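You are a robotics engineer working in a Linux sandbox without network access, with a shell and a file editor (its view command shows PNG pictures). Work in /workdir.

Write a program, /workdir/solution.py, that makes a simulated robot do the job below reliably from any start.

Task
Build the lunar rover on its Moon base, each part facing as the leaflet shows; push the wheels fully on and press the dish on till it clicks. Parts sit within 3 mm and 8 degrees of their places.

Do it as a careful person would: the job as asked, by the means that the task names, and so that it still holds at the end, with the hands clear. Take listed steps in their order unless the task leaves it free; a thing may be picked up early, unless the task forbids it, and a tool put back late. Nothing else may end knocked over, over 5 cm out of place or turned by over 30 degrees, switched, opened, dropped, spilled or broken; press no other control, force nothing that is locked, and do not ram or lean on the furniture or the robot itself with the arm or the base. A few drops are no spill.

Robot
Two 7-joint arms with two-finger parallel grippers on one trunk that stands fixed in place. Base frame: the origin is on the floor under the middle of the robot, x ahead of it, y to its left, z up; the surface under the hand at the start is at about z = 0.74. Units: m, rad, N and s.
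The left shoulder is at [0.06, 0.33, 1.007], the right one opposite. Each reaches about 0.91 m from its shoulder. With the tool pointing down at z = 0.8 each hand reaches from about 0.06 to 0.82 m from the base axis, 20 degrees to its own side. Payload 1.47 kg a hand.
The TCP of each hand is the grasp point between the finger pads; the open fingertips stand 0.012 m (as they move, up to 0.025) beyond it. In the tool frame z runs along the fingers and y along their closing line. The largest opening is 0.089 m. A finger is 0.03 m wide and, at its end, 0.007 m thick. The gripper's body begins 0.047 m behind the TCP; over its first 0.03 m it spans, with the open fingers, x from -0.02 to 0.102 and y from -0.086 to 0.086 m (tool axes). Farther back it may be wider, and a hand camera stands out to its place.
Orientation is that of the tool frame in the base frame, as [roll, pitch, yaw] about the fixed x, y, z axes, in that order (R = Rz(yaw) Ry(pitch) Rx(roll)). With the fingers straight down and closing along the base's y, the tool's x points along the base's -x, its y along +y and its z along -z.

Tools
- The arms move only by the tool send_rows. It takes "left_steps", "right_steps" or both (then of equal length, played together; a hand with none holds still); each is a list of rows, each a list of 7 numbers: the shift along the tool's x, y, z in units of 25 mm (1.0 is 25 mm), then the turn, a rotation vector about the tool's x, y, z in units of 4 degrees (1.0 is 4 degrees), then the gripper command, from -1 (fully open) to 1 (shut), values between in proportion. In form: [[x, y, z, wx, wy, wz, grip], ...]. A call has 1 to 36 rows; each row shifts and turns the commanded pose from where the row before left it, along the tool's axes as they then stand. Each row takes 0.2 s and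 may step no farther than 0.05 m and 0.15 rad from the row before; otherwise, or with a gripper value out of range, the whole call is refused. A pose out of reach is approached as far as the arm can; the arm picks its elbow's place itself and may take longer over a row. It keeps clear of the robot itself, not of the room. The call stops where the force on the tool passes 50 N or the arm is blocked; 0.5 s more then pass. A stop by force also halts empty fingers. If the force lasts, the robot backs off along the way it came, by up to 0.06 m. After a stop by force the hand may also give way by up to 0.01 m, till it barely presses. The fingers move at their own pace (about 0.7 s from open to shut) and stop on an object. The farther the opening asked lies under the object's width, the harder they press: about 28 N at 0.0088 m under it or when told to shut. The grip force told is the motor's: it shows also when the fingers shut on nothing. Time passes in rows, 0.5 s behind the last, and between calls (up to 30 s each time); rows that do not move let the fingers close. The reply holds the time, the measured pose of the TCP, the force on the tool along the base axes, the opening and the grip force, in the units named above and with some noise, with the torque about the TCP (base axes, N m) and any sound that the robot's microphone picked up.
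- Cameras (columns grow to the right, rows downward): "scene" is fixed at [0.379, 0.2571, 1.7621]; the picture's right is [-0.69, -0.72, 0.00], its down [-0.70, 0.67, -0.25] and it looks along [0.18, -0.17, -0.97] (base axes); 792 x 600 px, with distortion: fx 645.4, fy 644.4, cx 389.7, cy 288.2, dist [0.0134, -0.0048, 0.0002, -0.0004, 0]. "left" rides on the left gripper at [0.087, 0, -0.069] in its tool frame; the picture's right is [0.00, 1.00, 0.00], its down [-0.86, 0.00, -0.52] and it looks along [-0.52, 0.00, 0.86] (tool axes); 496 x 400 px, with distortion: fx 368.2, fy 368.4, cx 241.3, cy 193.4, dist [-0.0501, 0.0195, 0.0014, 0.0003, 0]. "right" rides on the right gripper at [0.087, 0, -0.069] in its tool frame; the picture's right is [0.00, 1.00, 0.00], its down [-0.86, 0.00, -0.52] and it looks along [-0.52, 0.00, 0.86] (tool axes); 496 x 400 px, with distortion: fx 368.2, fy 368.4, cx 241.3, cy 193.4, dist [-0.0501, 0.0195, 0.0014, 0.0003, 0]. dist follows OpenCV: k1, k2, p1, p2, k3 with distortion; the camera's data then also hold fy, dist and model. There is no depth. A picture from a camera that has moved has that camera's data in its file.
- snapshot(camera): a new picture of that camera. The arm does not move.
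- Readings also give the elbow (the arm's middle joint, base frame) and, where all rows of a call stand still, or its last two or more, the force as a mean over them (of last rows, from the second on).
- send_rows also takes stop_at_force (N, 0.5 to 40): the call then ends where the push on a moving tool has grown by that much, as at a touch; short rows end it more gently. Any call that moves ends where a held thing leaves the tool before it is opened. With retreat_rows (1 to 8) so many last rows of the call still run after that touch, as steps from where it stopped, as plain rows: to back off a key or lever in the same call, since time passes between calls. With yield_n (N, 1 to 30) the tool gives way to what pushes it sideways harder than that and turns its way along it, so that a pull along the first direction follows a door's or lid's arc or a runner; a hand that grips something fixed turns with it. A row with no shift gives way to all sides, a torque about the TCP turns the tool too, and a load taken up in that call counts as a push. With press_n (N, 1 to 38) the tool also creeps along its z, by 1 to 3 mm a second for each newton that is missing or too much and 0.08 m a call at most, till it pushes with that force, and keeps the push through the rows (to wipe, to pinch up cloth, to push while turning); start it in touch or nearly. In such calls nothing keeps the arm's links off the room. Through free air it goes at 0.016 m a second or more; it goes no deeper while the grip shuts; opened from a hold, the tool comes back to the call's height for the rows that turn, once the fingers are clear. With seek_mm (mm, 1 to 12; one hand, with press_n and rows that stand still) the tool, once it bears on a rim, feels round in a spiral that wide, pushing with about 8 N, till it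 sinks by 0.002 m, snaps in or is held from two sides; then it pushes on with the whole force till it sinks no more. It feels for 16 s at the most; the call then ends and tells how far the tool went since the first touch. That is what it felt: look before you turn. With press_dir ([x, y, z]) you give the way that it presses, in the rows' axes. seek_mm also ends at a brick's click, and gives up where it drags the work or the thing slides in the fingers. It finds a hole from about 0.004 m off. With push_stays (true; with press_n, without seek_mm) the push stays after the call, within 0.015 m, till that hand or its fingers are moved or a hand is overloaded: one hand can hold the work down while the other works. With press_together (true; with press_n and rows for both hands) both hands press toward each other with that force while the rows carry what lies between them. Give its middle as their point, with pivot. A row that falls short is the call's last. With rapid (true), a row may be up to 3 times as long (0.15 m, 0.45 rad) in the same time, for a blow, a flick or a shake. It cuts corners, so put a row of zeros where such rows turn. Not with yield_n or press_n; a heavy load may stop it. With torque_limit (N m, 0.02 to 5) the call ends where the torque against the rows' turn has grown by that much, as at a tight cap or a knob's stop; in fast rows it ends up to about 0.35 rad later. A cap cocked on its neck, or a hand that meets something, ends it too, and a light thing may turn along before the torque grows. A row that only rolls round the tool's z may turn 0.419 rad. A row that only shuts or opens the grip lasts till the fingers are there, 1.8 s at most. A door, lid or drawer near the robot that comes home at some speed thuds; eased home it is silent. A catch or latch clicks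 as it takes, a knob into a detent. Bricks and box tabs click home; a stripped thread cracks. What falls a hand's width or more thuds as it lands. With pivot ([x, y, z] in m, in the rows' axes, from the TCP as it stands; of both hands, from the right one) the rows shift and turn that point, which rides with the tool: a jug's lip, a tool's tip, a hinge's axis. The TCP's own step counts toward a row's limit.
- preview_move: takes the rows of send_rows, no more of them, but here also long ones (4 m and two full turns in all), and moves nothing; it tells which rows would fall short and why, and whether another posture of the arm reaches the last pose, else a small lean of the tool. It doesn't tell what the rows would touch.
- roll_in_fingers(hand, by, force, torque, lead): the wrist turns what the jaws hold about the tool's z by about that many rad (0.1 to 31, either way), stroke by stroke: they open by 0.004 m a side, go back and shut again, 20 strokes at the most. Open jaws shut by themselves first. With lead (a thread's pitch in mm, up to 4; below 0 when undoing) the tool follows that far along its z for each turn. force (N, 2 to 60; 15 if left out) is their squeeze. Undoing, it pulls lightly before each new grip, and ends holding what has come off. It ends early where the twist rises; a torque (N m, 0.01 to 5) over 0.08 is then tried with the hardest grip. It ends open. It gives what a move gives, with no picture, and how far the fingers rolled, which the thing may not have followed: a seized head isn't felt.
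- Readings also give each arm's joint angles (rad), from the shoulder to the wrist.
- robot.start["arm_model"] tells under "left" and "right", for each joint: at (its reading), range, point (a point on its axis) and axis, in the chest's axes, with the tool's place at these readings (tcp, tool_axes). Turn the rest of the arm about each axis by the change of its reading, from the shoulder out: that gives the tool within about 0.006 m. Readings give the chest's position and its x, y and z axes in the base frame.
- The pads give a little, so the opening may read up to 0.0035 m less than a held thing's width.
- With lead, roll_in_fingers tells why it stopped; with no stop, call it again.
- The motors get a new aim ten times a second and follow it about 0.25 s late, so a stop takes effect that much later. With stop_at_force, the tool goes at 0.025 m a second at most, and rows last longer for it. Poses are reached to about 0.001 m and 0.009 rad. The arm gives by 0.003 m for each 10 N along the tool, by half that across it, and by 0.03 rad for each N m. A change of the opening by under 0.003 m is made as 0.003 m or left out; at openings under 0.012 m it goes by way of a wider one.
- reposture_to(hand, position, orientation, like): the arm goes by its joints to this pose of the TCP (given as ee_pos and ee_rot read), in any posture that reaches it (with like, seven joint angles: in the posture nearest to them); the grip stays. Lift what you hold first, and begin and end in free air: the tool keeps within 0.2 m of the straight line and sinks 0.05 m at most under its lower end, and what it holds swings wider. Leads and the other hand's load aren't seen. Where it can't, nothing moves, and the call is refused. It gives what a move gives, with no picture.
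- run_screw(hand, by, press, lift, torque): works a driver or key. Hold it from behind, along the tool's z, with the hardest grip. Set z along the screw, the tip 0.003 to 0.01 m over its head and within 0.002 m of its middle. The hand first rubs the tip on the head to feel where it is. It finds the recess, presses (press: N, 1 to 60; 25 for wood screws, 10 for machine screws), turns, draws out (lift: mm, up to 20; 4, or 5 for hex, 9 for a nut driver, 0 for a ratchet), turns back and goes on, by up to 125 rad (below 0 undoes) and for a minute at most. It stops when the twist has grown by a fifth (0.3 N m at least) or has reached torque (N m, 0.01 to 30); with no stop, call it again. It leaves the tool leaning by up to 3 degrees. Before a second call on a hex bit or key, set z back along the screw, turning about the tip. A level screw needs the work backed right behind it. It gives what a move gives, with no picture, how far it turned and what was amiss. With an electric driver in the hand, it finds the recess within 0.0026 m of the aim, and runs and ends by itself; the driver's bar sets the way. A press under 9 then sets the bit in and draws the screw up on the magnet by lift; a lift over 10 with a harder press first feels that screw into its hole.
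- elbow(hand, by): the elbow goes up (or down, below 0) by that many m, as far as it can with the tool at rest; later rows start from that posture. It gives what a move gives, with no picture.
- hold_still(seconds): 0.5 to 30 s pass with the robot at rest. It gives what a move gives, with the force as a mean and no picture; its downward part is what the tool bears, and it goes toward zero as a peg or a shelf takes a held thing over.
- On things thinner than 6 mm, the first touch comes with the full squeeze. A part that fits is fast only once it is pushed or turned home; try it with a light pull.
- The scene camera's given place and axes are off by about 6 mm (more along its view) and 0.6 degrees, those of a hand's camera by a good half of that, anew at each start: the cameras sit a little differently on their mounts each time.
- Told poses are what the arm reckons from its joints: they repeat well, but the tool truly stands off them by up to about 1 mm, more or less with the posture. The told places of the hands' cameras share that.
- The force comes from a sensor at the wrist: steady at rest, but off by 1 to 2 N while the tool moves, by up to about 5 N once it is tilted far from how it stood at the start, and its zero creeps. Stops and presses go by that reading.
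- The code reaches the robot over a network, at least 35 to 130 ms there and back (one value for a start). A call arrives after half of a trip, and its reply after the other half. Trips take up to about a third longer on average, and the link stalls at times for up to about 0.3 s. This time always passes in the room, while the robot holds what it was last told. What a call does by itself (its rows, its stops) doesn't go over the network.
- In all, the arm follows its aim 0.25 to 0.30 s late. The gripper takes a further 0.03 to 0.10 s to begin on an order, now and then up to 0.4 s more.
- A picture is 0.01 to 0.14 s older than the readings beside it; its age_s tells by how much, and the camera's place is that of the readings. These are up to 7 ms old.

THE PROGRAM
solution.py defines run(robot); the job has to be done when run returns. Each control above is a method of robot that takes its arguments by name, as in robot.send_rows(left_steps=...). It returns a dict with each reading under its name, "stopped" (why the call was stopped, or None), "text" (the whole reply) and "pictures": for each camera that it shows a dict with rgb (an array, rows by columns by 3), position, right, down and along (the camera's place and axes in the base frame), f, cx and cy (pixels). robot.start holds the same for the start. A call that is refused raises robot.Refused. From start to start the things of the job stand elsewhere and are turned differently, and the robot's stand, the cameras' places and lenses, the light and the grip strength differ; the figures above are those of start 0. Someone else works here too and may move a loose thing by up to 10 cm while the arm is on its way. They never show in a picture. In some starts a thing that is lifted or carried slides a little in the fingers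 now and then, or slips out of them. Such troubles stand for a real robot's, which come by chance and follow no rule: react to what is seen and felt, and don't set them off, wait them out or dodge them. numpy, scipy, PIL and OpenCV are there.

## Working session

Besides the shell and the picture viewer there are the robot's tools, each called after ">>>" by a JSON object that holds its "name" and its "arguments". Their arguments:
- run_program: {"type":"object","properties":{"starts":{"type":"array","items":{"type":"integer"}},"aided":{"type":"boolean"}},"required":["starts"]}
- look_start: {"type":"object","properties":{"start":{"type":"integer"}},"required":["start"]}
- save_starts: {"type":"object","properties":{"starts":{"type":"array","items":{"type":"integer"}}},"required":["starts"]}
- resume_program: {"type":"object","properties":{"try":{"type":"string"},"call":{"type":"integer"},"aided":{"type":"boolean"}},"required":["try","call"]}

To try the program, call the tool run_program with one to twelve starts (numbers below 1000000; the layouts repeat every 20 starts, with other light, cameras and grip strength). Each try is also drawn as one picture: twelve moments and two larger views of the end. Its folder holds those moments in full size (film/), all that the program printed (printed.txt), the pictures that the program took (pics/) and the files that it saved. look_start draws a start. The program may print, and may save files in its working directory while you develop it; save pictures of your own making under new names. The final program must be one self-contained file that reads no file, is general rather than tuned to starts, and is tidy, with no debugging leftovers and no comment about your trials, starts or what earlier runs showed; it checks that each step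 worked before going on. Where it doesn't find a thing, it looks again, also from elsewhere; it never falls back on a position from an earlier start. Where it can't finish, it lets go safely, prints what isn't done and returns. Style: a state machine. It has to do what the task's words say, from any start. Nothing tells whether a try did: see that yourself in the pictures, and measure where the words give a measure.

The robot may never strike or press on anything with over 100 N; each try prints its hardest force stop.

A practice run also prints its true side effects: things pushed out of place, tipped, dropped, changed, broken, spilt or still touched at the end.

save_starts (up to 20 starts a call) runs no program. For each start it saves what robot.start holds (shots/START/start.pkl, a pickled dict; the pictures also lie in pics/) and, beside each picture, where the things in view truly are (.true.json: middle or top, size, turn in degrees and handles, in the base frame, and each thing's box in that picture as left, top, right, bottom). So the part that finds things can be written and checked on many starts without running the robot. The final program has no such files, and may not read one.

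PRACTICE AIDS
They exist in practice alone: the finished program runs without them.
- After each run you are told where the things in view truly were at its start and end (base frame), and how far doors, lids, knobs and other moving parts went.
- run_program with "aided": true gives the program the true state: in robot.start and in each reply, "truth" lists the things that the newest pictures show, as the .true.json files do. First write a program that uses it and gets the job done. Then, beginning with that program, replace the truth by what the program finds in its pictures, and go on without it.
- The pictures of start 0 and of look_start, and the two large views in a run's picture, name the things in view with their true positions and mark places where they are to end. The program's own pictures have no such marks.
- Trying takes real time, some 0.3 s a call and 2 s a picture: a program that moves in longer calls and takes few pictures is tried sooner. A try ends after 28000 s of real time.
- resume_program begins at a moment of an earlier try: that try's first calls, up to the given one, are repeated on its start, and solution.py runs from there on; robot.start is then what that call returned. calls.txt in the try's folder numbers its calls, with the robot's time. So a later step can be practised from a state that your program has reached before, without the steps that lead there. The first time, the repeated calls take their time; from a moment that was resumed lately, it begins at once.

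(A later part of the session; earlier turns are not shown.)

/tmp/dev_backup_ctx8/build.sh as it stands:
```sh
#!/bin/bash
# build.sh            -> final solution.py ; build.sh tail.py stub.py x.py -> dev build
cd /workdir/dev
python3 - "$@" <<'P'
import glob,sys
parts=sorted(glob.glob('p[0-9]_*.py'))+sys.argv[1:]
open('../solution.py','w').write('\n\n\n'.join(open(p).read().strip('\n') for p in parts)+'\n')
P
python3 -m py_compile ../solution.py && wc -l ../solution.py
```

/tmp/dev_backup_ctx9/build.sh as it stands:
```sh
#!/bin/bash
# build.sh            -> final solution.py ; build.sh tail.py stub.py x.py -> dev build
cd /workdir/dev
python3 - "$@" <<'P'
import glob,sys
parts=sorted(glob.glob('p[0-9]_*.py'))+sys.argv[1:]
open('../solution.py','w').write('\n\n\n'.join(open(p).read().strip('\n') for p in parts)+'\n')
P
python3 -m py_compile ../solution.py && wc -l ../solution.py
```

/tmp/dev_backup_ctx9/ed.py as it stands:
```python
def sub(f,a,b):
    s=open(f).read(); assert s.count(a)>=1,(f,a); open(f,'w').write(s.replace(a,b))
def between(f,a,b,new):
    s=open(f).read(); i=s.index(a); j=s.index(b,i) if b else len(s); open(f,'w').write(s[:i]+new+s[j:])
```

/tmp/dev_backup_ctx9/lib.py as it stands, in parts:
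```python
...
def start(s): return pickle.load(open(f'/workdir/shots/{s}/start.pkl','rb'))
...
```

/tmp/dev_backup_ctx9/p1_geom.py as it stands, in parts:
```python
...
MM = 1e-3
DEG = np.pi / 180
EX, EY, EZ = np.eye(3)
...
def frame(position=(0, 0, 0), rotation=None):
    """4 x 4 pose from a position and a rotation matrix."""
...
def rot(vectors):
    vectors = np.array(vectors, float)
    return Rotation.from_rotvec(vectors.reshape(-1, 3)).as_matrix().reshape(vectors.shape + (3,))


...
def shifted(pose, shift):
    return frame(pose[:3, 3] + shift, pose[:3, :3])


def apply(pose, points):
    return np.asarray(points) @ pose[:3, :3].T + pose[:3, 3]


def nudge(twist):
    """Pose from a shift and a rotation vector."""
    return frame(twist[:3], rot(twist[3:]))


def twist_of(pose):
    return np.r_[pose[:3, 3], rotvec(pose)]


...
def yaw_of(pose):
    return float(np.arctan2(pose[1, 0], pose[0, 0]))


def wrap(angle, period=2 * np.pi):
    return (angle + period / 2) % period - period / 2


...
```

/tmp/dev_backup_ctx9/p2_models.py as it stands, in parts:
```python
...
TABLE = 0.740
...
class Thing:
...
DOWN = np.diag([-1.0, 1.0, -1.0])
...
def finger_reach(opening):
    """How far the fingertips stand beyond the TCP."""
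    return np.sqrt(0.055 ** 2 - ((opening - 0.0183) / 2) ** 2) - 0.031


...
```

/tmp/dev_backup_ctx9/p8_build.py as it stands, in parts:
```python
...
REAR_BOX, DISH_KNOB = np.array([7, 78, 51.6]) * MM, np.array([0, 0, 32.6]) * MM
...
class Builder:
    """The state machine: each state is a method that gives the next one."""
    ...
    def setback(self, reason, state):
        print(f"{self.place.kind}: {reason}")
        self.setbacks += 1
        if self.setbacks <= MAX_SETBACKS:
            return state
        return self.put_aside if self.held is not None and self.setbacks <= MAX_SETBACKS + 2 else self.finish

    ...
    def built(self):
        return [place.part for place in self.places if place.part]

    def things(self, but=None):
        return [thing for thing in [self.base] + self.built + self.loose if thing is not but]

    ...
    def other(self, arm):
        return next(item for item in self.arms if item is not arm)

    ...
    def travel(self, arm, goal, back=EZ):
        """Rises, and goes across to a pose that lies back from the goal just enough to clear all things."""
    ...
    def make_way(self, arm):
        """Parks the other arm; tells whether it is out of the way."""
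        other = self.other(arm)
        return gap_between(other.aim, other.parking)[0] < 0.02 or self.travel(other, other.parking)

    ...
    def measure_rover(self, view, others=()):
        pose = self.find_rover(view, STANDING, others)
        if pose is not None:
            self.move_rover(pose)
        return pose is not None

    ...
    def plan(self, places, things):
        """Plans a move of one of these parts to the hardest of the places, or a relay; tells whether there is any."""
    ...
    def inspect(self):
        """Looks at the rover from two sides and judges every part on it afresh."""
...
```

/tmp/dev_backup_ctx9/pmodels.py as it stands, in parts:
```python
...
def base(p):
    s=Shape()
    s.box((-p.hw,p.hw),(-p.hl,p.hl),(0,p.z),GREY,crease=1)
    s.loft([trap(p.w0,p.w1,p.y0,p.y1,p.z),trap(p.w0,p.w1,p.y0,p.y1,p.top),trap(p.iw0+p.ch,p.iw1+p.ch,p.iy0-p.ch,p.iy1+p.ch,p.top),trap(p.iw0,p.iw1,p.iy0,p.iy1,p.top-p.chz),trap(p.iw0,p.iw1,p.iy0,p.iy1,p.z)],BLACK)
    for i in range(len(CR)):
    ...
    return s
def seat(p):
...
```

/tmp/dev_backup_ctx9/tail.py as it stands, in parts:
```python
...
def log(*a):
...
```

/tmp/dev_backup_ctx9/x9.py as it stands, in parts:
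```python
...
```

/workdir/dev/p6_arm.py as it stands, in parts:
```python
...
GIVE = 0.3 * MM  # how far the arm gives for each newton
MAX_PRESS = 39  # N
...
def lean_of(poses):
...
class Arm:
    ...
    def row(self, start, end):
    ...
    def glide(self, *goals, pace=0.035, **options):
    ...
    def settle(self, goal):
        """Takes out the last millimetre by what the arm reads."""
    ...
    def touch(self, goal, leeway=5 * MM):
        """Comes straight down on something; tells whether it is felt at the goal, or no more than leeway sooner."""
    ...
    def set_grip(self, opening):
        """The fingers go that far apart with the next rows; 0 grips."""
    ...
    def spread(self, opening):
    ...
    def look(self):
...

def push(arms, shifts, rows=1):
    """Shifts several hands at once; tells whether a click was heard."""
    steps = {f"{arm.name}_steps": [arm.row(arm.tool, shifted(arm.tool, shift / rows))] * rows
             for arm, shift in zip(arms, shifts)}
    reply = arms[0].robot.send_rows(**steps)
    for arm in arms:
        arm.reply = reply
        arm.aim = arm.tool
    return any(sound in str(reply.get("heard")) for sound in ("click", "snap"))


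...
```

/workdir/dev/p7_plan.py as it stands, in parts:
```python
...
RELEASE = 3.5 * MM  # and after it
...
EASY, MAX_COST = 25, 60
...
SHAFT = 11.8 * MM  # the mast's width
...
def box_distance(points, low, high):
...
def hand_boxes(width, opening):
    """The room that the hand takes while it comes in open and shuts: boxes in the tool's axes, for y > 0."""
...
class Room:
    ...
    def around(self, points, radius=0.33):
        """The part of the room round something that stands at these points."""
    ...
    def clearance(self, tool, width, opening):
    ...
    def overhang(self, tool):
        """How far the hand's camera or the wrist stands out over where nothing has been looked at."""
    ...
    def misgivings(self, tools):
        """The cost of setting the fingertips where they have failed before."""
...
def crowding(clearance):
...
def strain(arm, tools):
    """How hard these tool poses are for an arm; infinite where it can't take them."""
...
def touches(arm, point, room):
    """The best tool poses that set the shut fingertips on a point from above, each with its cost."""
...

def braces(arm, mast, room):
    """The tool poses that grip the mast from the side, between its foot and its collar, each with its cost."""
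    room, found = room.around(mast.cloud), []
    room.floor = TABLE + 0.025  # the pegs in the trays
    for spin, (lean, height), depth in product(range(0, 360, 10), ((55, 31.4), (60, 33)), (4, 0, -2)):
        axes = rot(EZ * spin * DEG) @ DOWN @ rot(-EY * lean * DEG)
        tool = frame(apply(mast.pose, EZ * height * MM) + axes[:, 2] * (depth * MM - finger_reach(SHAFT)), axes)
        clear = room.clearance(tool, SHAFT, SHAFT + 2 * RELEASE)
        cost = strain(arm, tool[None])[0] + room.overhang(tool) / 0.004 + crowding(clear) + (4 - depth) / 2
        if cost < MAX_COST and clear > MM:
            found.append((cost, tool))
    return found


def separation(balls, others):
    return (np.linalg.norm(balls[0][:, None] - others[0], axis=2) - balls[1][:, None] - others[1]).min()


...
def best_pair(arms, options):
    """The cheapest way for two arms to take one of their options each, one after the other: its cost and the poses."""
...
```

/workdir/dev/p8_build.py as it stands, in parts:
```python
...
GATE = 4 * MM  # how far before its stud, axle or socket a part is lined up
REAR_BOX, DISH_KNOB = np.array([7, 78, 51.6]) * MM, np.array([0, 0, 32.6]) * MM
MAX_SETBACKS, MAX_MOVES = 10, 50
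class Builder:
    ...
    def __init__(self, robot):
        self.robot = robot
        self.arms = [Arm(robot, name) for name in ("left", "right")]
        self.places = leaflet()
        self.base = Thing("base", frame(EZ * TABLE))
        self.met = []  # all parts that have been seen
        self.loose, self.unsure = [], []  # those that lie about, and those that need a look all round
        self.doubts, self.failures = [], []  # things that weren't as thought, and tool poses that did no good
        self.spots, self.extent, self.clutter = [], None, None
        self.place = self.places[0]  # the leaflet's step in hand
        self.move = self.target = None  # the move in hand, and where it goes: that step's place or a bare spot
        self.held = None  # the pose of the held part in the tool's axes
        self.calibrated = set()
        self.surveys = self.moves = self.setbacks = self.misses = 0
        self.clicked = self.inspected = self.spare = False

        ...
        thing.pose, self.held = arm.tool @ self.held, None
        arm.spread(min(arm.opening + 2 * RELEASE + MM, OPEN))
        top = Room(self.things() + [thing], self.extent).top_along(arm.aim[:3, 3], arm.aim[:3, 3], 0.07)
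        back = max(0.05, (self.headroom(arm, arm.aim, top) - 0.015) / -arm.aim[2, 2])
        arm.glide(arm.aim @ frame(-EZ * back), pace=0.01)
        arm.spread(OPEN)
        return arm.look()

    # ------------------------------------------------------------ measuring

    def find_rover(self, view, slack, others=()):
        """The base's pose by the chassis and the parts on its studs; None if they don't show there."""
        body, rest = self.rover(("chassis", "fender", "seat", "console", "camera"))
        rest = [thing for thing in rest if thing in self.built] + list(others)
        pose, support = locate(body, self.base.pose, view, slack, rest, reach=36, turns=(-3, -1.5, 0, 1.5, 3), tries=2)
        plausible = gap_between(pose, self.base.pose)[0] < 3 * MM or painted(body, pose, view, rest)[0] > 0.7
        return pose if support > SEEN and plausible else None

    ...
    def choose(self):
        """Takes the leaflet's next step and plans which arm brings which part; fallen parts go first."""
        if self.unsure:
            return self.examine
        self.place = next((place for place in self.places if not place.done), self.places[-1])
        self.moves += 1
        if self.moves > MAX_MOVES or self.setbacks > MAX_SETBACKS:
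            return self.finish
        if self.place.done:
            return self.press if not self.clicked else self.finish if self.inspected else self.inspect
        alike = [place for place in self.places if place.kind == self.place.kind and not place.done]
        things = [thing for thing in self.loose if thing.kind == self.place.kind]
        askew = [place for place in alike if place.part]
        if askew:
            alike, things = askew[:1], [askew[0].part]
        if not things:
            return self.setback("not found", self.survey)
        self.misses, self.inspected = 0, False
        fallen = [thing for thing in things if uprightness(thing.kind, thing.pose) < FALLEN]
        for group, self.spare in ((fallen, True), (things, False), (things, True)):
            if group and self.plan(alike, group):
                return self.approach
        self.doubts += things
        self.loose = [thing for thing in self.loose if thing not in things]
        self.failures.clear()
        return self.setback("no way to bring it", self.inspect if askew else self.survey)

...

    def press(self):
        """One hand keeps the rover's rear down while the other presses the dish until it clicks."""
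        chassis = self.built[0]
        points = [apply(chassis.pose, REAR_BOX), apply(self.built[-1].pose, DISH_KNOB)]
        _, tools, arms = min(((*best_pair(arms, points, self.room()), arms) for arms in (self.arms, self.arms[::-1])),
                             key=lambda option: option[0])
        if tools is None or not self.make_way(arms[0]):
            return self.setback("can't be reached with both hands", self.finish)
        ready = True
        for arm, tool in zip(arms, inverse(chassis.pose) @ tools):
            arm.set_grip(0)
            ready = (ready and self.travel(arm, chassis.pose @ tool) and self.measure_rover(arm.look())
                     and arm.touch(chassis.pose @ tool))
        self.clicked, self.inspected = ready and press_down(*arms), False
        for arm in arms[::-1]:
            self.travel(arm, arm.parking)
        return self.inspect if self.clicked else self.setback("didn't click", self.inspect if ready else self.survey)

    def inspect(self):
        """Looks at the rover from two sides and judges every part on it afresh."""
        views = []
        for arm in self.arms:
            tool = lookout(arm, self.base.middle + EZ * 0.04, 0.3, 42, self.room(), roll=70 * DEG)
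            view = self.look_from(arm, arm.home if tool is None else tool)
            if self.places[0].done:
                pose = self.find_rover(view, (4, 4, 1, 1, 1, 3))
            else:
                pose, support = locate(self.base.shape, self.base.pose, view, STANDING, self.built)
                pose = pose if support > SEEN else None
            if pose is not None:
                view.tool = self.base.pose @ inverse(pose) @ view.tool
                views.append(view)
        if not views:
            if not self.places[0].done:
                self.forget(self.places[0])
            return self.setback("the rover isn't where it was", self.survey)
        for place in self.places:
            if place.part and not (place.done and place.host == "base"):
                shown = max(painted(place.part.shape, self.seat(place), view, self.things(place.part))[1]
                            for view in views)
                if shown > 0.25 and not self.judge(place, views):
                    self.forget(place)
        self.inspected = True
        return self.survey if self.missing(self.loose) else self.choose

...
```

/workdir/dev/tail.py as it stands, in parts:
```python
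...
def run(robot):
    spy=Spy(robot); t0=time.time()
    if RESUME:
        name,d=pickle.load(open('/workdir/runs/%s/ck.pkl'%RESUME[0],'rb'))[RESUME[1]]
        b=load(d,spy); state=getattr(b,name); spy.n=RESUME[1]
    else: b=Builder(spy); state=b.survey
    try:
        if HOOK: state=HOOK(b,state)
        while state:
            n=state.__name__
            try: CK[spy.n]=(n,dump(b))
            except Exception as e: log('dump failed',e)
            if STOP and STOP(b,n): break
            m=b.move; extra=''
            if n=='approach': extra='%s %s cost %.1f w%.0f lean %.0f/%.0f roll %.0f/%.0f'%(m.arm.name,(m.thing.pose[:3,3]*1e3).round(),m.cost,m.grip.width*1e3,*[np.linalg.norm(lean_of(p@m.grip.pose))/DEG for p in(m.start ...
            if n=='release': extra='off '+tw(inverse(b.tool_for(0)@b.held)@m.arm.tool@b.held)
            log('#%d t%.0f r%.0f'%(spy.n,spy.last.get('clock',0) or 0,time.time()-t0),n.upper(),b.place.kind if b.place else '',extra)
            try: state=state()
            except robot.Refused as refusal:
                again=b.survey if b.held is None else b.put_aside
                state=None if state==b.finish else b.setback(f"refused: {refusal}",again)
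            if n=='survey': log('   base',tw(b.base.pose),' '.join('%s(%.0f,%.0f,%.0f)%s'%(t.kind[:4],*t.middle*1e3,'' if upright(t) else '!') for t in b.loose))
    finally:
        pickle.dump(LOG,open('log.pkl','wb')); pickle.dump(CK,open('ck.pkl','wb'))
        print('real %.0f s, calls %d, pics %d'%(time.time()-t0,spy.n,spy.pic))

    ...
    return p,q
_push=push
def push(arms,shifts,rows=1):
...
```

```bash
cd /workdir/dev && cat > t_b3.py <<'E'
from lib import *
class R:
    def __init__(s,k): s.start=start(k)
b=Builder(R(0)); b.base.pose=frame(EZ*TABLE); b.extent=np.array([[5.,5,0]])
for p in b.places: p.part=Thing(p.kind,b.seat(p)); p.done=True
mast=b.built[-2]
for az in (-190,-175,-155,-115,-90,-60,-40,-5):
  for lean,zg,depth in [(55,31.4,4),(55,31.4,0),(55,31.4,-2),(60,33,0)]:
    axes=rot(EZ*az*DEG)@DOWN@rot(-EY*lean*DEG)
    if axes[:2,2]@[np.cos(az*DEG),np.sin(az*DEG)]>0: axes=rot(EZ*np.pi)@axes
    tool=frame(apply(mast.pose,EZ*zg*MM)+axes[:,2]*(depth*MM-finger_reach(SHAFT)),axes)
    out=[]
    for t in b.things():
        pts=apply(inverse(tool),t.cloud); pts[:,1]=np.abs(pts[:,1])
        d=[box_distance(pts,*box)*1e3 for box in hand_boxes(SHAFT,SHAFT+.007)]
        if min(d)<5: out.append('%s b%d %.1f'%(t.kind,np.argmin(d),min(d)))
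    print(az,lean,zg,depth,out)
E
python3 t_b3.py; sed -n 60,98p p2_models.py
```

```text
-190 55 31.4 4 ['fender b1 0.3', 'mast b0 0.0', 'dish b2 1.5']
-190 55 31.4 0 ['fender b1 1.5', 'mast b0 0.0', 'dish b2 1.5']
-190 55 31.4 -2 ['fender b0 2.3', 'mast b0 0.0', 'dish b2 1.5']
-190 60 33 0 ['fender b1 1.8', 'mast b0 0.0', 'dish b0 2.1']
-175 55 31.4 4 ['fender b1 0.0', 'mast b0 0.0', 'dish b2 1.6']
-175 55 31.4 0 ['fender b0 1.6', 'mast b0 0.0', 'dish b2 1.6']
-175 55 31.4 -2 ['fender b0 1.6', 'mast b0 0.0', 'dish b2 1.6']
-175 60 33 0 ['fender b0 2.2', 'mast b0 0.0', 'dish b0 2.2']
-155 55 31.4 4 ['fender b0 1.4', 'mast b0 0.0', 'dish b2 1.5']
-155 55 31.4 0 ['fender b0 1.4', 'mast b0 0.0', 'dish b2 1.5']
-155 55 31.4 -2 ['fender b0 1.4', 'mast b0 0.0', 'dish b2 1.5']
-155 60 33 0 ['fender b0 2.2', 'mast b0 0.0', 'dish b0 2.1']
-115 55 31.4 4 ['mast b0 0.0', 'dish b0 1.8']
-115 55 31.4 0 ['mast b0 0.0', 'dish b0 1.8']
-115 55 31.4 -2 ['mast b0 0.0', 'dish b0 1.8']
-115 60 33 0 ['mast b0 0.0', 'dish b0 2.1']
-90 55 31.4 4 ['mast b0 0.0', 'dish b2 1.6']
-90 55 31.4 0 ['mast b0 0.0', 'dish b2 1.6']
-90 55 31.4 -2 ['mast b0 0.0', 'dish b2 1.6']
-90 60 33 0 ['mast b0 0.0', 'dish b0 2.2']
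-60 55 31.4 4 ['camera b2 3.4', 'mast b0 0.0', 'dish b2 1.6']
-60 55 31.4 0 ['mast b0 0.0', 'dish b2 1.6']
-60 55 31.4 -2 ['mast b0 0.0', 'dish b2 1.6']
-60 60 33 0 ['camera b1 4.9', 'mast b0 0.0', 'dish b0 2.1']
-40 55 31.4 4 ['camera b2 0.7', 'mast b0 0.0', 'dish b2 1.5']
-40 55 31.4 0 ['camera b0 1.1', 'mast b0 0.0', 'dish b2 1.5']
-40 55 31.4 -2 ['camera b0 1.1', 'mast b0 0.0', 'dish b2 1.5']
-40 60 33 0 ['camera b2 0.6', 'mast b0 0.0', 'dish b0 2.7']
-5 55 31.4 4 ['fender b5 0.0', 'camera b2 0.6', 'mast b0 0.0', 'dish b2 1.6']
-5 55 31.4 0 ['fender b5 2.3', 'camera b0 1.4', 'mast b0 0.0', 'dish b2 1.6']
-5 55 31.4 -2 ['fender b5 4.0', 'camera b0 1.4', 'mast b0 0.0', 'dish b2 1.6']
-5 60 33 0 ['wheel b3 4.3', 'fender b5 0.0', 'camera b0 0.0', 'mast b0 0.0', 'dish b0 2.2']
    shape = Shape().box(span(0, 30), span(0, 26), (0, 12), GREY, crease=0.3, outline=0.4)
    shape.box(span(0, 33.5), (-16.5, 16.8), (12, 16.3), BLUE, crease=0.3)
    shape.box(span(0, 33.3), (11.5, 16.9), (16.3, 45), BLUE, crease=0.3)
    for y in (-9.75, -7.45, 1.25, 3.55):
        shape.mark([(-16.7, y, 16.5), (16.7, y, 16.5)], EZ)
    for z in (25.15, 27.45, 35.05, 37.35):
        shape.mark([(-16.7, 11.2, z), (16.7, 11.2, z)], -EY, 0.5)
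        shape.mark([(-16.7, 17.2, z), (16.7, 17.2, z)], EY, 0.5)
    return shape


def console_shape():
    shape = Shape().box(span(0, 23.7), span(0, 15.8), (0, 22.5), BLACK, crease=0.1)
    shape.box(span(0, 27.5), span(0, 15.6), (22.5, 41), BLACK, crease=0.2)
    shape.decal((0, 0, 41), (14, 8, 0.1), GREY)
    for x in (-7, 7):
        shape.mark(circle(4.8, 41, 2, 12) * (1, 0.83, 1) + (x, 2.4, 0), EZ, closed=True)
        shape.mark(circle(4.7, 7.8, 1, 12) + (x, 0, 34.2), EY, closed=True)
        shape.decal((x, 2.4, 41), (4.3, 3.6, 0.1), WHITE).decal((x, 7.8, 34.2), (4.3, 0.1, 4.3), WHITE)
    for x in (-9.2, -3.1, 3.1, 9.2):
        shape.mark(circle(2.4, 41, 2, 4) * (1, 0.83, 1) + (x, -4.8, 0), EZ, 0.5, closed=True)
    return shape


def camera_shape():
    shape = Shape().box(span(0, 17.9), span(0, 17.9), (0, 11.6), GREY)
    shape.box(span(0, 8.5), span(0, 8), (11.6, 22.4), GREY, crease=0.2, outline=0.5)
    shape.box(span(0, 15.4), (-9.7, 13.7), (22.4, 37.4), GOLD)
    return shape.lathe([(5.6, -9.7), (5.6, -20.7)], BLACK, (0, 0, 29.9), 1, 16, crease=0.2)


def mast_shape():
    shape = Shape().lathe([(9.5, 0), (9.5, 12), (5.9, 12), (5.9, 55), (8, 55), (8, 58), (4, 58), (4, 65.2)], WHITE)
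    for z in (34.3, 38):
        ring = circle(6.1, z, 2, 16)
        shape.mark(ring, unit((ring + np.roll(ring, -1, 0)) * (1, 1, 0)), 1.5, closed=True)
    return shape
```

```bash
cd /workdir/dev && python3 - <<'E'
from ed import *
between('p6_arm.py','def push(arms',None,'''def together(arms, goals, rows=1):
    """Moves both hands at once by a little; tells whether a click was heard."""
    steps = {f"{arm.name}_steps": [arm.row(np.eye(4), nudge(twist_of(inverse(arm.aim) @ goal) / rows))] * rows
             for arm, goal in zip(arms, goals)}
    reply = arms[0].robot.send_rows(**steps)
    for arm, goal in zip(arms, goals):
        arm.reply, arm.aim = reply, goal
    return any(sound in str(reply.get("heard")) for sound in ("click", "snap"))


def press_home(holder, presser):
    """Presses harder step by step until it clicks, while the holder stays put and bears it; tells whether it clicked."""
    arms, starts, clicked = (holder, presser), (holder.aim, presser.aim), False
    level, lowest = shifted(holder.tool, EZ * MM), presser.tool[2, 3] - 7 * MM
    for _ in range(50):
        hold, load = (arm.force - arm.zero for arm in arms)
        if clicked or load[2] > MAX_PRESS or load[2] + hold[2] > MAX_PRESS / 3 or presser.tool[2, 3] < lowest:
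            break
        clicked = together(arms, [holder.aim @ nudge(0.7 * twist_of(inverse(holder.tool) @ level)),
                                  shifted(presser.aim, load * (1, 1, 0) * GIVE / 2 - EZ * 0.8 * MM)])
    together(arms, starts, rows=10)
    holder.aim, presser.aim = holder.tool, presser.tool
    return clicked
''')
between('p7_plan.py','def braces(','def separation(','''def braces(arm, mast, room):
    """The tool poses that grip the mast from the side, just under its collar, each with its cost."""
    room, found = room.around(mast.cloud), []
    room.floor = TABLE + 0.025  # the pegs in the trays
    for spin, (lean, height), depth in product(range(0, 360, 10), ((55, 31.4), (57, 32)), (4, 1, -2)):
        axes = rot(EZ * spin * DEG) @ DOWN @ rot(-EY * lean * DEG)
        tool = frame(apply(mast.pose, EZ * height * MM) + axes[:, 2] * (depth * MM - finger_reach(SHAFT)), axes)
        clear = room.clearance(tool, SHAFT, SHAFT + 2 * RELEASE)
        cost = strain(arm, tool[None])[0] + room.overhang(tool) / 0.004 + 3 * crowding(clear) - depth / 2
        if cost < MAX_COST and clear > MM:
            found.append((cost + room.misgivings(tool), tool))
    return found


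''')
between('p8_build.py','    def press(self):','    def inspect(self):','''    def steady(self):
        """Grips the mast from the side, so that the chassis needn't bear the push on the dish."""
        mast, dish = self.built[-2:]
        plans = [(*best_pair(arms, [braces(arms[0], mast, self.room(mast)),
                                    touches(arms[1], apply(dish.pose, DISH_KNOB), self.room())]), arms)
                 for arms in (self.arms, self.arms[::-1])]
        _, tools, (arm, presser) = min(plans, key=lambda plan: plan[0])
        if tools is None or not self.make_way(arm):
            return self.setback("can't be reached with both hands", self.finish)
        grip, push = inverse(mast.pose) @ tools
        arm.set_grip(SHAFT + 2 * RELEASE)
        self.inspected, before = False, mast.pose @ grip @ STAND_OFF
        if self.travel(arm, before) and arm.glide(before, pace=0.01, stop_at_force=4) and self.measure_rover(arm.look()):
            tool, arm.zero = mast.pose @ grip, arm.force
            if arm.glide(tool @ STAND_OFF, tool, pace=0.004, stop_at_force=3):
                arm.settle(tool)
                arm.spread(0)
                if -3.5 * MM < arm.opening - SHAFT < 1.5 * MM:
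                    self.pressing = presser, mast.pose @ push
                    return self.press
            self.unhand(arm)
        self.failures.append(tools[0])
        return self.setback("the mast couldn't be held", self.inspect)

    def press(self):
        """Presses the dish down on the held mast until it clicks."""
        arm, tool = self.pressing
        holder = self.other(arm)
        arm.set_grip(0)
        self.clicked = self.travel(arm, tool) and arm.touch(tool) and press_home(holder, arm)
        self.make_way(holder)
        self.unhand(holder)
        if self.clicked:
            return self.inspect
        self.failures.append(holder.aim @ inverse(STAND_OFF))
        return self.setback("didn't click", self.inspect)

''')
sub('p8_build.py','''    # ------------------------------------------------------------ measuring
''','''    @staticmethod
    def unhand(arm):
        """Lets go of the mast and draws the hand out from under the dish."""
        arm.spread(SHAFT + 2 * RELEASE)
        arm.glide(arm.aim @ STAND_OFF, pace=0.008)

    # ------------------------------------------------------------ measuring
''')
sub('p8_build.py','REAR_BOX, DISH_KNOB = np.array([7, 78, 51.6]) * MM, np.array([0, 0, 32.6]) * MM','DISH_KNOB = np.array([0, 0, 32.6]) * MM\nSTAND_OFF = frame(-EZ * 0.06)  # where the hand waits before it goes in under the dish')
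sub('p8_build.py','return self.press if not self.clicked','return self.steady if not self.clicked')
sub('p8_build.py','''        self.calibrated = set()
''','''        self.pressing = None  # the arm that presses the dish, and its tool's pose for that
        self.calibrated = set()
''')
between('tail.py','_push=push',None,'''_together=together
def together(arms,goals,rows=1):
    c=_together(arms,goals,rows); log('   push',[(a.force-a.zero).round(1).tolist() for a in arms],[(a.tool[:3,3]*1e3).round(1).tolist() for a in arms],arms[0].opening,arms[0].reply.get('heard') or '',arms[0].reply['stopped'] or ''); return c
''')
sub('tail.py',"if n=='release':","if n=='press': extra='presser %s holder az %.0f lean %.0f o %.4f F %s'%(b.pressing[0].name,wrap(np.arctan2(*-b.other(b.pressing[0]).aim[1::-1,2])-yaw_of(b.base.pose))/DEG,np.linalg.norm(lean_of(b.other(b.pressing[0]).aim))/DEG,b.other(b.pressing[0]).opening,(b.other(b.pressing[0]).force-b.other(b.pressing[0]).zero).round(1))\n            if n=='release':")
open('x9.py','w').write('''# experiment: a short build, for the press alone
KINDS=('chassis','mast','dish')
_choose=Builder.choose
def choose(b):
    b.places=[p for p in b.places if p.kind in KINDS]
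    return _choose(b)
Builder.choose=choose
''')
E
./build.sh tail.py; python3 t_brace.py; ls ../runs | grep -E "^0(20|23|17|19)"
```

```text
2341 ../solution.py
0 left: 29 lean 57 az 110 (chassis -74) roll 280 clr 2.2 | presser lean 20 sep 42 || right: none (0,120) 1s
1 left: 25 lean 57 az -180 (chassis -75) roll 42 clr 2.1 | presser lean 10 sep 48 || right: 25 lean 57 az -180 (chassis -75) roll 59 clr 2.1 | presser lean 10 sep 48 1s
2 left: 26 lean 57 az -150 (chassis -163) roll 92 clr 2.1 | presser lean 10 sep 44 || right: 25 lean 57 az -60 (chassis -73) roll 248 clr 2.1 | presser lean 10 sep 48 1s
3 left: 29 lean 57 az 100 (chassis -164) roll 258 clr 2.2 | presser lean 0 sep 40 || right: 32 lean 55 az -100 (chassis -4) roll 334 clr 1.6 | presser lean 10 sep 45 1s
4 left: 25 lean 57 az -160 (chassis -58) roll 69 clr 2.1 | presser lean 10 sep 48 || right: 25 lean 57 az -150 (chassis -48) roll 18 clr 2.6 | presser lean 10 sep 44 1s
5 left: none (0,16) || right: 33 lean 57 az -110 (chassis 171) roll 310 clr 2.0 | presser lean 20 sep 43 1s
6 left: 32 lean 55 az 100 (chassis -5) roll 297 clr 1.3 | presser lean 10 sep 45 || right: 30 lean 57 az -80 (chassis 175) roll 270 clr 1.6 | presser lean 10 sep 48 1s
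7 left: none (0,90) || right: 29 lean 57 az -100 (chassis -162) roll 292 clr 2.1 | presser lean 20 sep 42 1s
8 left: 35 lean 55 az 110 (chassis -3) roll 296 clr 1.5 | presser lean 20 sep 41 || right: 30 lean 57 az -80 (chassis 167) roll 278 clr 1.8 | presser lean 10 sep 49 1s
9 left: 28 lean 57 az 100 (chassis -108) roll 281 clr 2.2 | presser lean 10 sep 40 || right: 34 lean 55 az -160 (chassis -8) roll 23 clr 1.2 | presser lean 10 sep 45 1s
10 left: 35 lean 57 az 90 (chassis 171) roll 294 clr 2.0 | presser lean 0 sep 42 || right: 39 lean 55 az -90 (chassis -9) roll 300 clr 1.0 | presser lean 10 sep 41 1s
11 left: 30 lean 57 az 70 (chassis -176) roll 238 clr 2.0 | presser lean 0 sep 42 || right: 64 lean 55 az -120 (chassis -6) roll 3 clr 1.3 | presser lean 10 sep 45 1s
12 left: none (2,120) || right: 26 lean 57 az -70 (chassis -127) roll 255 clr 2.3 | presser lean 0 sep 40 1s
13 left: 29 lean 57 az -140 (chassis -59) roll 109 clr 2.0 | presser lean 10 sep 48 || right: 29 lean 57 az 140 (chassis -139) roll 113 clr 2.0 | presser lean 10 sep 48 1s
14 left: 32 lean 55 az 100 (chassis -7) roll 298 clr 1.3 | presser lean 10 sep 45 || right: 31 lean 57 az -80 (chassis 173) roll 266 clr 1.9 | presser lean 10 sep 42 1s
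15 left: 28 lean 57 az 90 (chassis -166) roll 275 clr 1.9 | presser lean 10 sep 44 || right: 27 lean 57 az 140 (chassis -116) roll 112 clr 2.0 | presser lean 10 sep 48 1s
16 left: 26 lean 57 az -140 (chassis -54) roll 110 clr 2.3 | presser lean 10 sep 48 || right: 28 lean 57 az 140 (chassis -134) roll 108 clr 2.0 | presser lean 10 sep 48 1s
17 left: 25 lean 57 az 170 (chassis -126) roll 34 clr 2.3 | presser lean 10 sep 44 || right: 25 lean 57 az 170 (chassis -126) roll 61 clr 2.3 | presser lean 10 sep 44 1s
18 left: 28 lean 57 az -140 (chassis -62) roll 108 clr 2.0 | presser lean 10 sep 48 || right: 26 lean 57 az 140 (chassis -142) roll 111 clr 2.2 | presser lean 10 sep 48 1s
19 left: 30 lean 57 az 60 (chassis 170) roll 238 clr 2.0 | presser lean 0 sep 42 || right: none (0,120) 1s
017_start202
017_start205
017_start213
017_start219
019_start220
019_start221
019_start223
019_start225
019_start227
019_start229
019_start230
019_start232
020_start240
020_start243
020_start245
020_start247
020_start249
020_start250
020_start251
023_start320
023_start321
023_start323
023_start324
023_start328
023_start335
```

```bash
cd /workdir/dev && ./build.sh tail.py x9.py
```

```text
2350 ../solution.py
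```

>>> {"name": "run_program", "arguments": {"starts": [205,230,219,221], "aided": true}}

```text
start 205: the program ran to its end; ended at 373 s after 263 calls; force stops 0; side effects: none; picture: runs/032_start205/film.png
truly, at the start (base frame, m): moon base middle [0.67, 0.124, 0.756], turned 79.0 degrees; rover chassis middle [0.614, 0.425, 0.77], turned -78.0 degrees; rover wheel middle [0.537, -0.114, 0.77], turned -106.0 degrees; orange fender middle [0.627, -0.108, 0.758], turned -84.0 degrees; rover wheel middle [0.542, -0.164, 0.77], turned -106.0 degrees; orange fender middle [0.634, -0.18, 0.758], turned -84.0 degrees; rover wheel middle [0.547, -0.213, 0.77], turned -106.0 degrees; orange fender middle [0.721, -0.098, 0.758], turned -84.0 degrees; rover wheel middle [0.552, -0.263, 0.77], turned -106.0 degrees; orange fender middle [0.728, -0.171, 0.758], turned -84.0 degrees; blue rover seat middle [0.625, 0.313, 0.767], turned -78.0 degrees; blue rover seat middle [0.689, 0.326, 0.767], turned -78.0 degrees; black console middle [0.566, 0.303, 0.764], turned -78.0 degrees; gold camera middle [0.752, 0.34, 0.763], turned -78.0 degrees; antenna mast middle [0.746, -0.247, 0.777], turned -84.0 degrees; gold dish antenna middle [0.664, -0.265, 0.761], turned 153.0 degrees
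truly, at the end (base frame, m): moon base middle [0.669, 0.124, 0.756], turned 79.0 degrees; rover chassis middle [0.677, 0.122, 0.782], turned 79.0 degrees; rover wheel middle [0.537, -0.114, 0.77], turned 98.0 degrees; orange fender middle [0.627, -0.108, 0.758], turned -84.0 degrees; rover wheel middle [0.542, -0.164, 0.77], turned 98.0 degrees; orange fender middle [0.634, -0.18, 0.758], turned -84.0 degrees; rover wheel middle [0.547, -0.213, 0.77], turned 98.0 degrees; orange fender middle [0.721, -0.098, 0.758], turned -84.0 degrees; rover wheel middle [0.552, -0.263, 0.77], turned 98.0 degrees; orange fender middle [0.728, -0.171, 0.758], turned -84.0 degrees; blue rover seat middle [0.625, 0.313, 0.767], turned -78.0 degrees; blue rover seat middle [0.689, 0.326, 0.767], turned -78.0 degrees; black console middle [0.566, 0.303, 0.764], turned -78.0 degrees; gold camera middle [0.752, 0.34, 0.763], turned -78.0 degrees; antenna mast middle [0.766, 0.08, 0.823], turned -35.0 degrees; gold dish antenna middle [0.766, 0.08, 0.865], turned 116.0 degrees
The rover is built.
real 313 s, calls 263, pics 28

start 230: the program ran to its end; ended at 341 s after 264 calls; force stops 0; side effects: none; picture: runs/032_start230/film.png
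truly, at the start (base frame, m): moon base middle [0.441, 0.005, 0.756], turned -81.0 degrees; rover chassis middle [0.414, 0.32, 0.77], turned -87.0 degrees; rover wheel middle [0.345, -0.19, 0.77], turned -111.0 degrees; orange fender middle [0.435, -0.193, 0.758], turned -90.0 degrees; rover wheel middle [0.345, -0.24, 0.77], turned -111.0 degrees; orange fender middle [0.435, -0.266, 0.758], turned -90.0 degrees; rover wheel middle [0.345, -0.29, 0.77], turned -111.0 degrees; orange fender middle [0.53, -0.193, 0.758], turned -90.0 degrees; rover wheel middle [0.345, -0.34, 0.77], turned -111.0 degrees; orange fender middle [0.53, -0.266, 0.758], turned -90.0 degrees; blue rover seat middle [0.407, 0.207, 0.767], turned -87.0 degrees; blue rover seat middle [0.472, 0.21, 0.767], turned -87.0 degrees; black console middle [0.347, 0.207, 0.764], turned -87.0 degrees; gold camera middle [0.537, 0.213, 0.763], turned -87.0 degrees; antenna mast middle [0.54, -0.343, 0.777], turned -90.0 degrees; gold dish antenna middle [0.47, -0.329, 0.761], turned -173.0 degrees
truly, at the end (base frame, m): moon base middle [0.441, 0.005, 0.756], turned -81.0 degrees; rover chassis middle [0.434, 0.004, 0.782], turned -82.0 degrees; rover wheel middle [0.345, -0.19, 0.77], turned -94.0 degrees; orange fender middle [0.435, -0.193, 0.758], turned -90.0 degrees; rover wheel middle [0.345, -0.24, 0.77], turned -94.0 degrees; orange fender middle [0.435, -0.266, 0.758], turned -90.0 degrees; rover wheel middle [0.345, -0.29, 0.77], turned -94.0 degrees; orange fender middle [0.53, -0.193, 0.758], turned -90.0 degrees; rover wheel middle [0.345, -0.34, 0.77], turned -94.0 degrees; orange fender middle [0.53, -0.266, 0.758], turned -90.0 degrees; blue rover seat middle [0.407, 0.207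, 0.767], turned -87.0 degrees; blue rover seat middle [0.472, 0.21, 0.767], turned -87.0 degrees; black console middle [0.347, 0.207, 0.764], turned -87.0 degrees; gold camera middle [0.537, 0.213, 0.763], turned -87.0 degrees; antenna mast middle [0.336, 0.014, 0.823], turned -114.0 degrees; gold dish antenna middle [0.336, 0.014, 0.865], turned -67.0 degrees
The rover is built.
real 293 s, calls 264, pics 28

start 219: the program ran to its end; ended at 410 s after 324 calls; force stops 0; side effects: none; picture: runs/032_start219/film.png
truly, at the start (base frame, m): moon base middle [0.413, 0.061, 0.756], turned -110.0 degrees; rover chassis middle [0.418, 0.36, 0.77], turned -83.0 degrees; rover wheel middle [0.345, -0.14, 0.77], turned -114.0 degrees; orange fender middle [0.435, -0.143, 0.758], turned -90.0 degrees; rover wheel middle [0.345, -0.19, 0.77], turned -114.0 degrees; orange fender middle [0.435, -0.216, 0.758], turned -90.0 degrees; rover wheel middle [0.345, -0.24, 0.77], turned -114.0 degrees; orange fender middle [0.53, -0.143, 0.758], turned -90.0 degrees; rover wheel middle [0.345, -0.29, 0.77], turned -114.0 degrees; orange fender middle [0.53, -0.216, 0.758], turned -90.0 degrees; blue rover seat middle [0.418, 0.248, 0.767], turned -83.0 degrees; blue rover seat middle [0.483, 0.255, 0.767], turned -83.0 degrees; black console middle [0.358, 0.243, 0.764], turned -83.0 degrees; gold camera middle [0.547, 0.263, 0.763], turned -83.0 degrees; antenna mast middle [0.54, -0.293, 0.777], turned -90.0 degrees; gold dish antenna middle [0.461, -0.311, 0.761], turned 88.0 degrees
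truly, at the end (base frame, m): moon base middle [0.413, 0.061, 0.756], turned -110.0 degrees; rover chassis middle [0.406, 0.063, 0.782], turned -110.0 degrees; rover wheel middle [0.345, -0.14, 0.77], turned -84.0 degrees; orange fender middle [0.435, -0.143, 0.758], turned -90.0 degrees; rover wheel middle [0.345, -0.19, 0.771], turned -170.0 degrees; orange fender middle [0.435, -0.216, 0.758], turned -90.0 degrees; rover wheel middle [0.345, -0.24, 0.771], turned -170.0 degrees; orange fender middle [0.53, -0.143, 0.758], turned -90.0 degrees; rover wheel middle [0.345, -0.29, 0.771], turned -170.0 degrees; orange fender middle [0.53, -0.216, 0.758], turned -90.0 degrees; blue rover seat middle [0.418, 0.248, 0.767], turned -83.0 degrees; blue rover seat middle [0.483, 0.255, 0.767], turned -83.0 degrees; black console middle [0.358, 0.243, 0.764], turned -83.0 degrees; gold camera middle [0.547, 0.263, 0.763], turned -83.0 degrees; antenna mast middle [0.324, 0.119, 0.823], turned -133.0 degrees; gold dish antenna middle [0.324, 0.119, 0.865], turned 173.0 degrees
dish: didn't click
The rover is built.
real 348 s, calls 324, pics 31

start 221: the program ran to its end; ended at 348 s after 268 calls; force stops 0; side effects: none; picture: runs/032_start221/film.png
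truly, at the start (base frame, m): moon base middle [0.587, 0.032, 0.756], turned -105.0 degrees; rover chassis middle [0.568, 0.374, 0.77], turned -96.0 degrees; rover wheel middle [0.495, -0.14, 0.77], turned -118.0 degrees; orange fender middle [0.585, -0.143, 0.758], turned -90.0 degrees; rover wheel middle [0.495, -0.19, 0.77], turned -118.0 degrees; orange fender middle [0.585, -0.216, 0.758], turned -90.0 degrees; rover wheel middle [0.495, -0.24, 0.77], turned -118.0 degrees; orange fender middle [0.68, -0.143, 0.758], turned -90.0 degrees; rover wheel middle [0.495, -0.29, 0.77], turned -118.0 degrees; orange fender middle [0.68, -0.216, 0.758], turned -90.0 degrees; blue rover seat middle [0.545, 0.263, 0.767], turned -96.0 degrees; blue rover seat middle [0.609, 0.257, 0.767], turned -96.0 degrees; black console middle [0.485, 0.272, 0.764], turned -96.0 degrees; gold camera middle [0.674, 0.25, 0.763], turned -96.0 degrees; antenna mast middle [0.69, -0.293, 0.777], turned -90.0 degrees; gold dish antenna middle [0.63, -0.304, 0.761], turned -47.0 degrees
truly, at the end (base frame, m): moon base middle [0.587, 0.032, 0.756], turned -105.0 degrees; rover chassis middle [0.579, 0.034, 0.782], turned -105.0 degrees; rover wheel middle [0.495, -0.14, 0.77], turned -86.0 degrees; orange fender middle [0.585, -0.143, 0.758], turned -90.0 degrees; rover wheel middle [0.495, -0.19, 0.77], turned -86.0 degrees; orange fender middle [0.585, -0.216, 0.758], turned -90.0 degrees; rover wheel middle [0.495, -0.24, 0.77], turned -86.0 degrees; orange fender middle [0.68, -0.143, 0.758], turned -90.0 degrees; rover wheel middle [0.495, -0.29, 0.77], turned -86.0 degrees; orange fender middle [0.68, -0.216, 0.758], turned -90.0 degrees; blue rover seat middle [0.545, 0.263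, 0.767], turned -96.0 degrees; blue rover seat middle [0.609, 0.257, 0.767], turned -96.0 degrees; black console middle [0.485, 0.272, 0.764], turned -96.0 degrees; gold camera middle [0.674, 0.25, 0.763], turned -96.0 degrees; antenna mast middle [0.494, 0.083, 0.823], turned -138.0 degrees; gold dish antenna middle [0.494, 0.083, 0.865], turned -147.0 degrees
The rover is built.
real 298 s, calls 268, pics 28
```

```bash
cd /workdir/runs && for s in 205 230 221; do echo == $s; sed -n '/STEADY/,/INSPECT/p' 032_start$s/dev.txt | grep -v "^   #.*heard" | cut -c1-150 | awk '/push/{n++; if(n%5!=1 && $0!~/snap/ && !last) next} {print} /snap/{last=1}'; done; echo == 219; sed -n '/STEADY/,$p' 032_start219/dev.txt | cut -c1-150 | awk '/push/{n++; if(n%3!=1 && $0!~/snap/) next} {print}'
```

```text
== 205
#180 t0 r216 STEADY dish 
   #182 t251.5 repost r [0.7323, 0.0227, 0.9638] err [-0.3  0.4  0.2] [-0.1   0.74  0.7   1.54  0.74  0.28  1.73] like [0.34 0.65 0.   1.59 0.   0.21 
   v25 find_rover sup 0.76 moved [-0.1 -0.2  0.1] [-0.  -0.2  0.1]
#188 t264 r228 PRESS dish presser left holder az 161 lean 57 o 0.0119 F [0.3 0.  0.4]
   push [[0.5, 0.1, -1.3], [-0.4, -0.1, 3.9]] [[757.7, 65.3, 831.9], [765.5, 81.1, 907.6]] 0.0119  
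   push [[0.2, 0.0, -4.5], [-0.2, 0.2, 6.6]] [[758.0, 65.5, 832.6], [766.1, 80.9, 908.1]] 0.0119  
   push [[0.9, 0.1, -7.9], [-0.9, 0.0, 9.6]] [[757.9, 65.7, 833.0], [766.7, 80.8, 907.5]] 0.0119  
   push [[1.6, -0.3, -8.0], [-1.3, 0.5, 10.1]] [[758.3, 65.5, 832.8], [766.5, 80.9, 906.9]] 0.0119 snap 
   push [[-0.9, 0.3, -2.2], [1.2, -0.1, 1.7]] [[758.5, 65.6, 833.0], [765.0, 81.5, 907.2]] 0.0119  
#217 t305 r269 INSPECT dish 
== 230
#178 t0 r202 STEADY dish 
   #188 t238.6 repost l [0.3472, 0.08, 0.9639] err [-0.3 -0.2  0.2] [ 0.85 -0.4  -0.57  2.64  0.99  0.98  1.06] like [ 0.1  -0.25  0.    2.72  0.    0
   v25 find_rover sup 0.65 moved [0.6 0.6 0.2] [-0.1 -0.2  0.1]
#196 t253 r220 PRESS dish presser right holder az 162 lean 57 o 0.0120 F [-0.2  0.2 -0.2]
   #204 t264 r 4 {'stop_at_force': 2} [0.3349, 0.0045, 0.9094] F [-0.2, -1.2, 1.4] o 0.0 stopped in row 4 (right hand): force 
   push [[0.4, 0.6, -0.4], [-0.8, -1.2, 2.8]] [[339.4, 29.7, 832.5], [335.0, 4.8, 909.7]] 0.012  
   push [[0.9, 1.3, -6.7], [-1.6, -1.7, 9.3]] [[339.3, 29.2, 832.7], [334.7, 4.5, 909.6]] 0.012  
   push [[0.4, 1.7, -12.2], [-0.7, -1.6, 14.9]] [[339.3, 28.7, 833.2], [334.6, 3.9, 909.8]] 0.012  
   push [[1.2, 1.0, -17.0], [-1.1, -1.5, 18.9]] [[339.4, 29.6, 832.9], [334.7, 4.9, 908.2]] 0.012 snap 
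   push [[-1.0, 0.2, 0.7], [-0.1, -0.1, -0.1]] [[339.7, 29.4, 832.7], [334.2, 3.7, 908.6]] 0.012  
#229 t293 r263 INSPECT dish 
== 221
#179 t0 r204 STEADY dish 
   v25 find_rover sup 0.61 moved [-1.6 -1.9 -0. ] [ 0.  -0.1  0.4]
#196 t255 r221 PRESS dish presser right holder az -44 lean 57 o 0.0120 F [0.  0.1 0.1]
   #205 t267 r 4 {'stop_at_force': 2} [0.5033, 0.0872, 0.9091] F [0.1, 0.2, 1.5] o 0.0 stopped in row 4 (right hand): force 
   push [[0.0, 0.2, -0.2], [0.2, 0.2, 2.9]] [[479.1, 75.1, 831.9], [503.3, 87.2, 909.4]] 0.012  
   push [[0.7, 0.4, -5.4], [-0.6, -0.3, 8.0]] [[479.9, 75.4, 832.2], [504.2, 88.1, 909.5]] 0.012  
   push [[1.7, 1.0, -9.6], [-1.4, -1.2, 12.1]] [[479.4, 75.6, 832.7], [503.6, 88.2, 909.7]] 0.012  
   push [[1.1, 1.1, -13.9], [-0.7, -0.8, 16.2]] [[479.5, 75.2, 832.1], [503.3, 88.0, 909.2]] 0.012  
   push [[1.2, 0.6, -15.8], [-0.4, -0.4, 18.0]] [[479.4, 75.1, 832.0], [503.6, 87.6, 908.9]] 0.012 snap 
   push [[0.0, 0.2, 0.3], [0.1, -0.2, 0.1]] [[479.1, 74.7, 831.7], [503.4, 87.0, 909.0]] 0.012  
#232 t298 r267 INSPECT dish 
== 219
#183 t0 r201 STEADY dish 
   #185 t224.9 repost r [0.3358, 0.0514, 0.963] err [-0.3 -0.3 -0.6] [ 1.66 -0.3  -0.94  2.5   1.22  0.63  1.12] like [ 0.55 -0.1   0.    2.61  0.    
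   v25 find_rover sup 0.67 moved [-0.3 -0.5  0.1] [ 0.1  0.  -0.1]
#193 t238 r213 PRESS dish presser left holder az 30 lean 57 o 0.0120 F [0.2 0.1 0.5]
   #200 t249 l 4 {'stop_at_force': 2} [0.3223, 0.1287, 0.9102] F [-0.7, 0.0, 1.1] o 0.0 stopped in row 4 (left hand): force 
   #201 t250 l 1  [0.3224, 0.1285, 0.9101] F [-1.0, 0.3, 2.4] o 0.0  
!! SETBACK didn't click
#208 t261 r238 INSPECT dish 
   v26 find_rover sup 0.72 moved [0.4 0.2 0.2] [-0.3  0.  -0.2]
   v27 find_rover sup 0.65 moved [-0.2 -0.4 -0.9] [ 0.   0.  -0.4]
   judge mast short 0.1 aside 0.2 turn 0.5 sup 0.57
   judge dish short 1.7 aside 0.7 turn 0.1 sup 0.70
#237 t0 r259 CHOOSE dish 
#237 t0 r259 STEADY dish 
   #248 t311.3 repost l [0.3759, 0.1616, 0.9637] err [0.4 0.4 0.1] [-0.45  0.18  0.53  2.05  0.58  1.7   0.66] like [-0.03  0.2   0.    2.09  0.    1.
   v28 find_rover sup 0.68 moved [-1.1  0.7  0. ] [-0.  -0.1 -0.1]
#254 t323 r278 PRESS dish presser right holder az 149 lean 57 o 0.0120 F [ 0.2  0.1 -0.2]
   #263 t335 r 4 {'stop_at_force': 2} [0.3186, 0.1135, 0.9101] F [0.6, -0.2, 0.8] o 0.0 stopped in row 4 (right hand): force 
   #264 t336 r 1  [0.3187, 0.1137, 0.9098] F [0.6, -0.2, 1.8] o 0.0  
   push [[0.5, 0.4, -0.1], [-0.4, 0.1, 3.0]] [[338.0, 130.4, 832.3], [318.7, 113.8, 910.0]] 0.012  
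   push [[0.9, 1.8, -4.7], [-0.8, -1.7, 7.4]] [[338.1, 129.6, 832.9], [318.8, 113.3, 910.4]] 0.012  
   push [[2.1, 2.2, -8.7], [-1.3, -2.1, 11.6]] [[337.7, 129.9, 832.5], [318.6, 113.7, 910.1]] 0.012  
   push [[0.4, 1.9, -11.8], [-0.1, -1.4, 14.8]] [[338.1, 129.7, 833.1], [318.9, 113.5, 910.3]] 0.012  
   #277 t346 l 1  [0.3379, 0.13, 0.8334] F [1.0, 3.2, -14.5] o 0.012  {'heard': 'snap'}
   push [[1.2, 2.0, -15.1], [-1.2, -2.0, 18.0]] [[337.9, 130.0, 833.4], [319.1, 114.1, 909.6]] 0.012 snap 
#287 t361 r319 INSPECT dish 
   v29 find_rover sup 0.72 moved [ 1.8 -0.9 -0.1] [-0.2 -0.  -0. ]
   v30 find_rover sup 0.66 moved [ 0.9 -1.4 -0.8] [-0.   0.1 -0.2]
   judge mast short 0.1 aside 0.5 turn 0.7 sup 0.58
   judge dish short 0.5 aside 0.2 turn 0.2 sup 0.73
#308 t0 r335 CHOOSE dish 
#308 t0 r335 FINISH dish 
```

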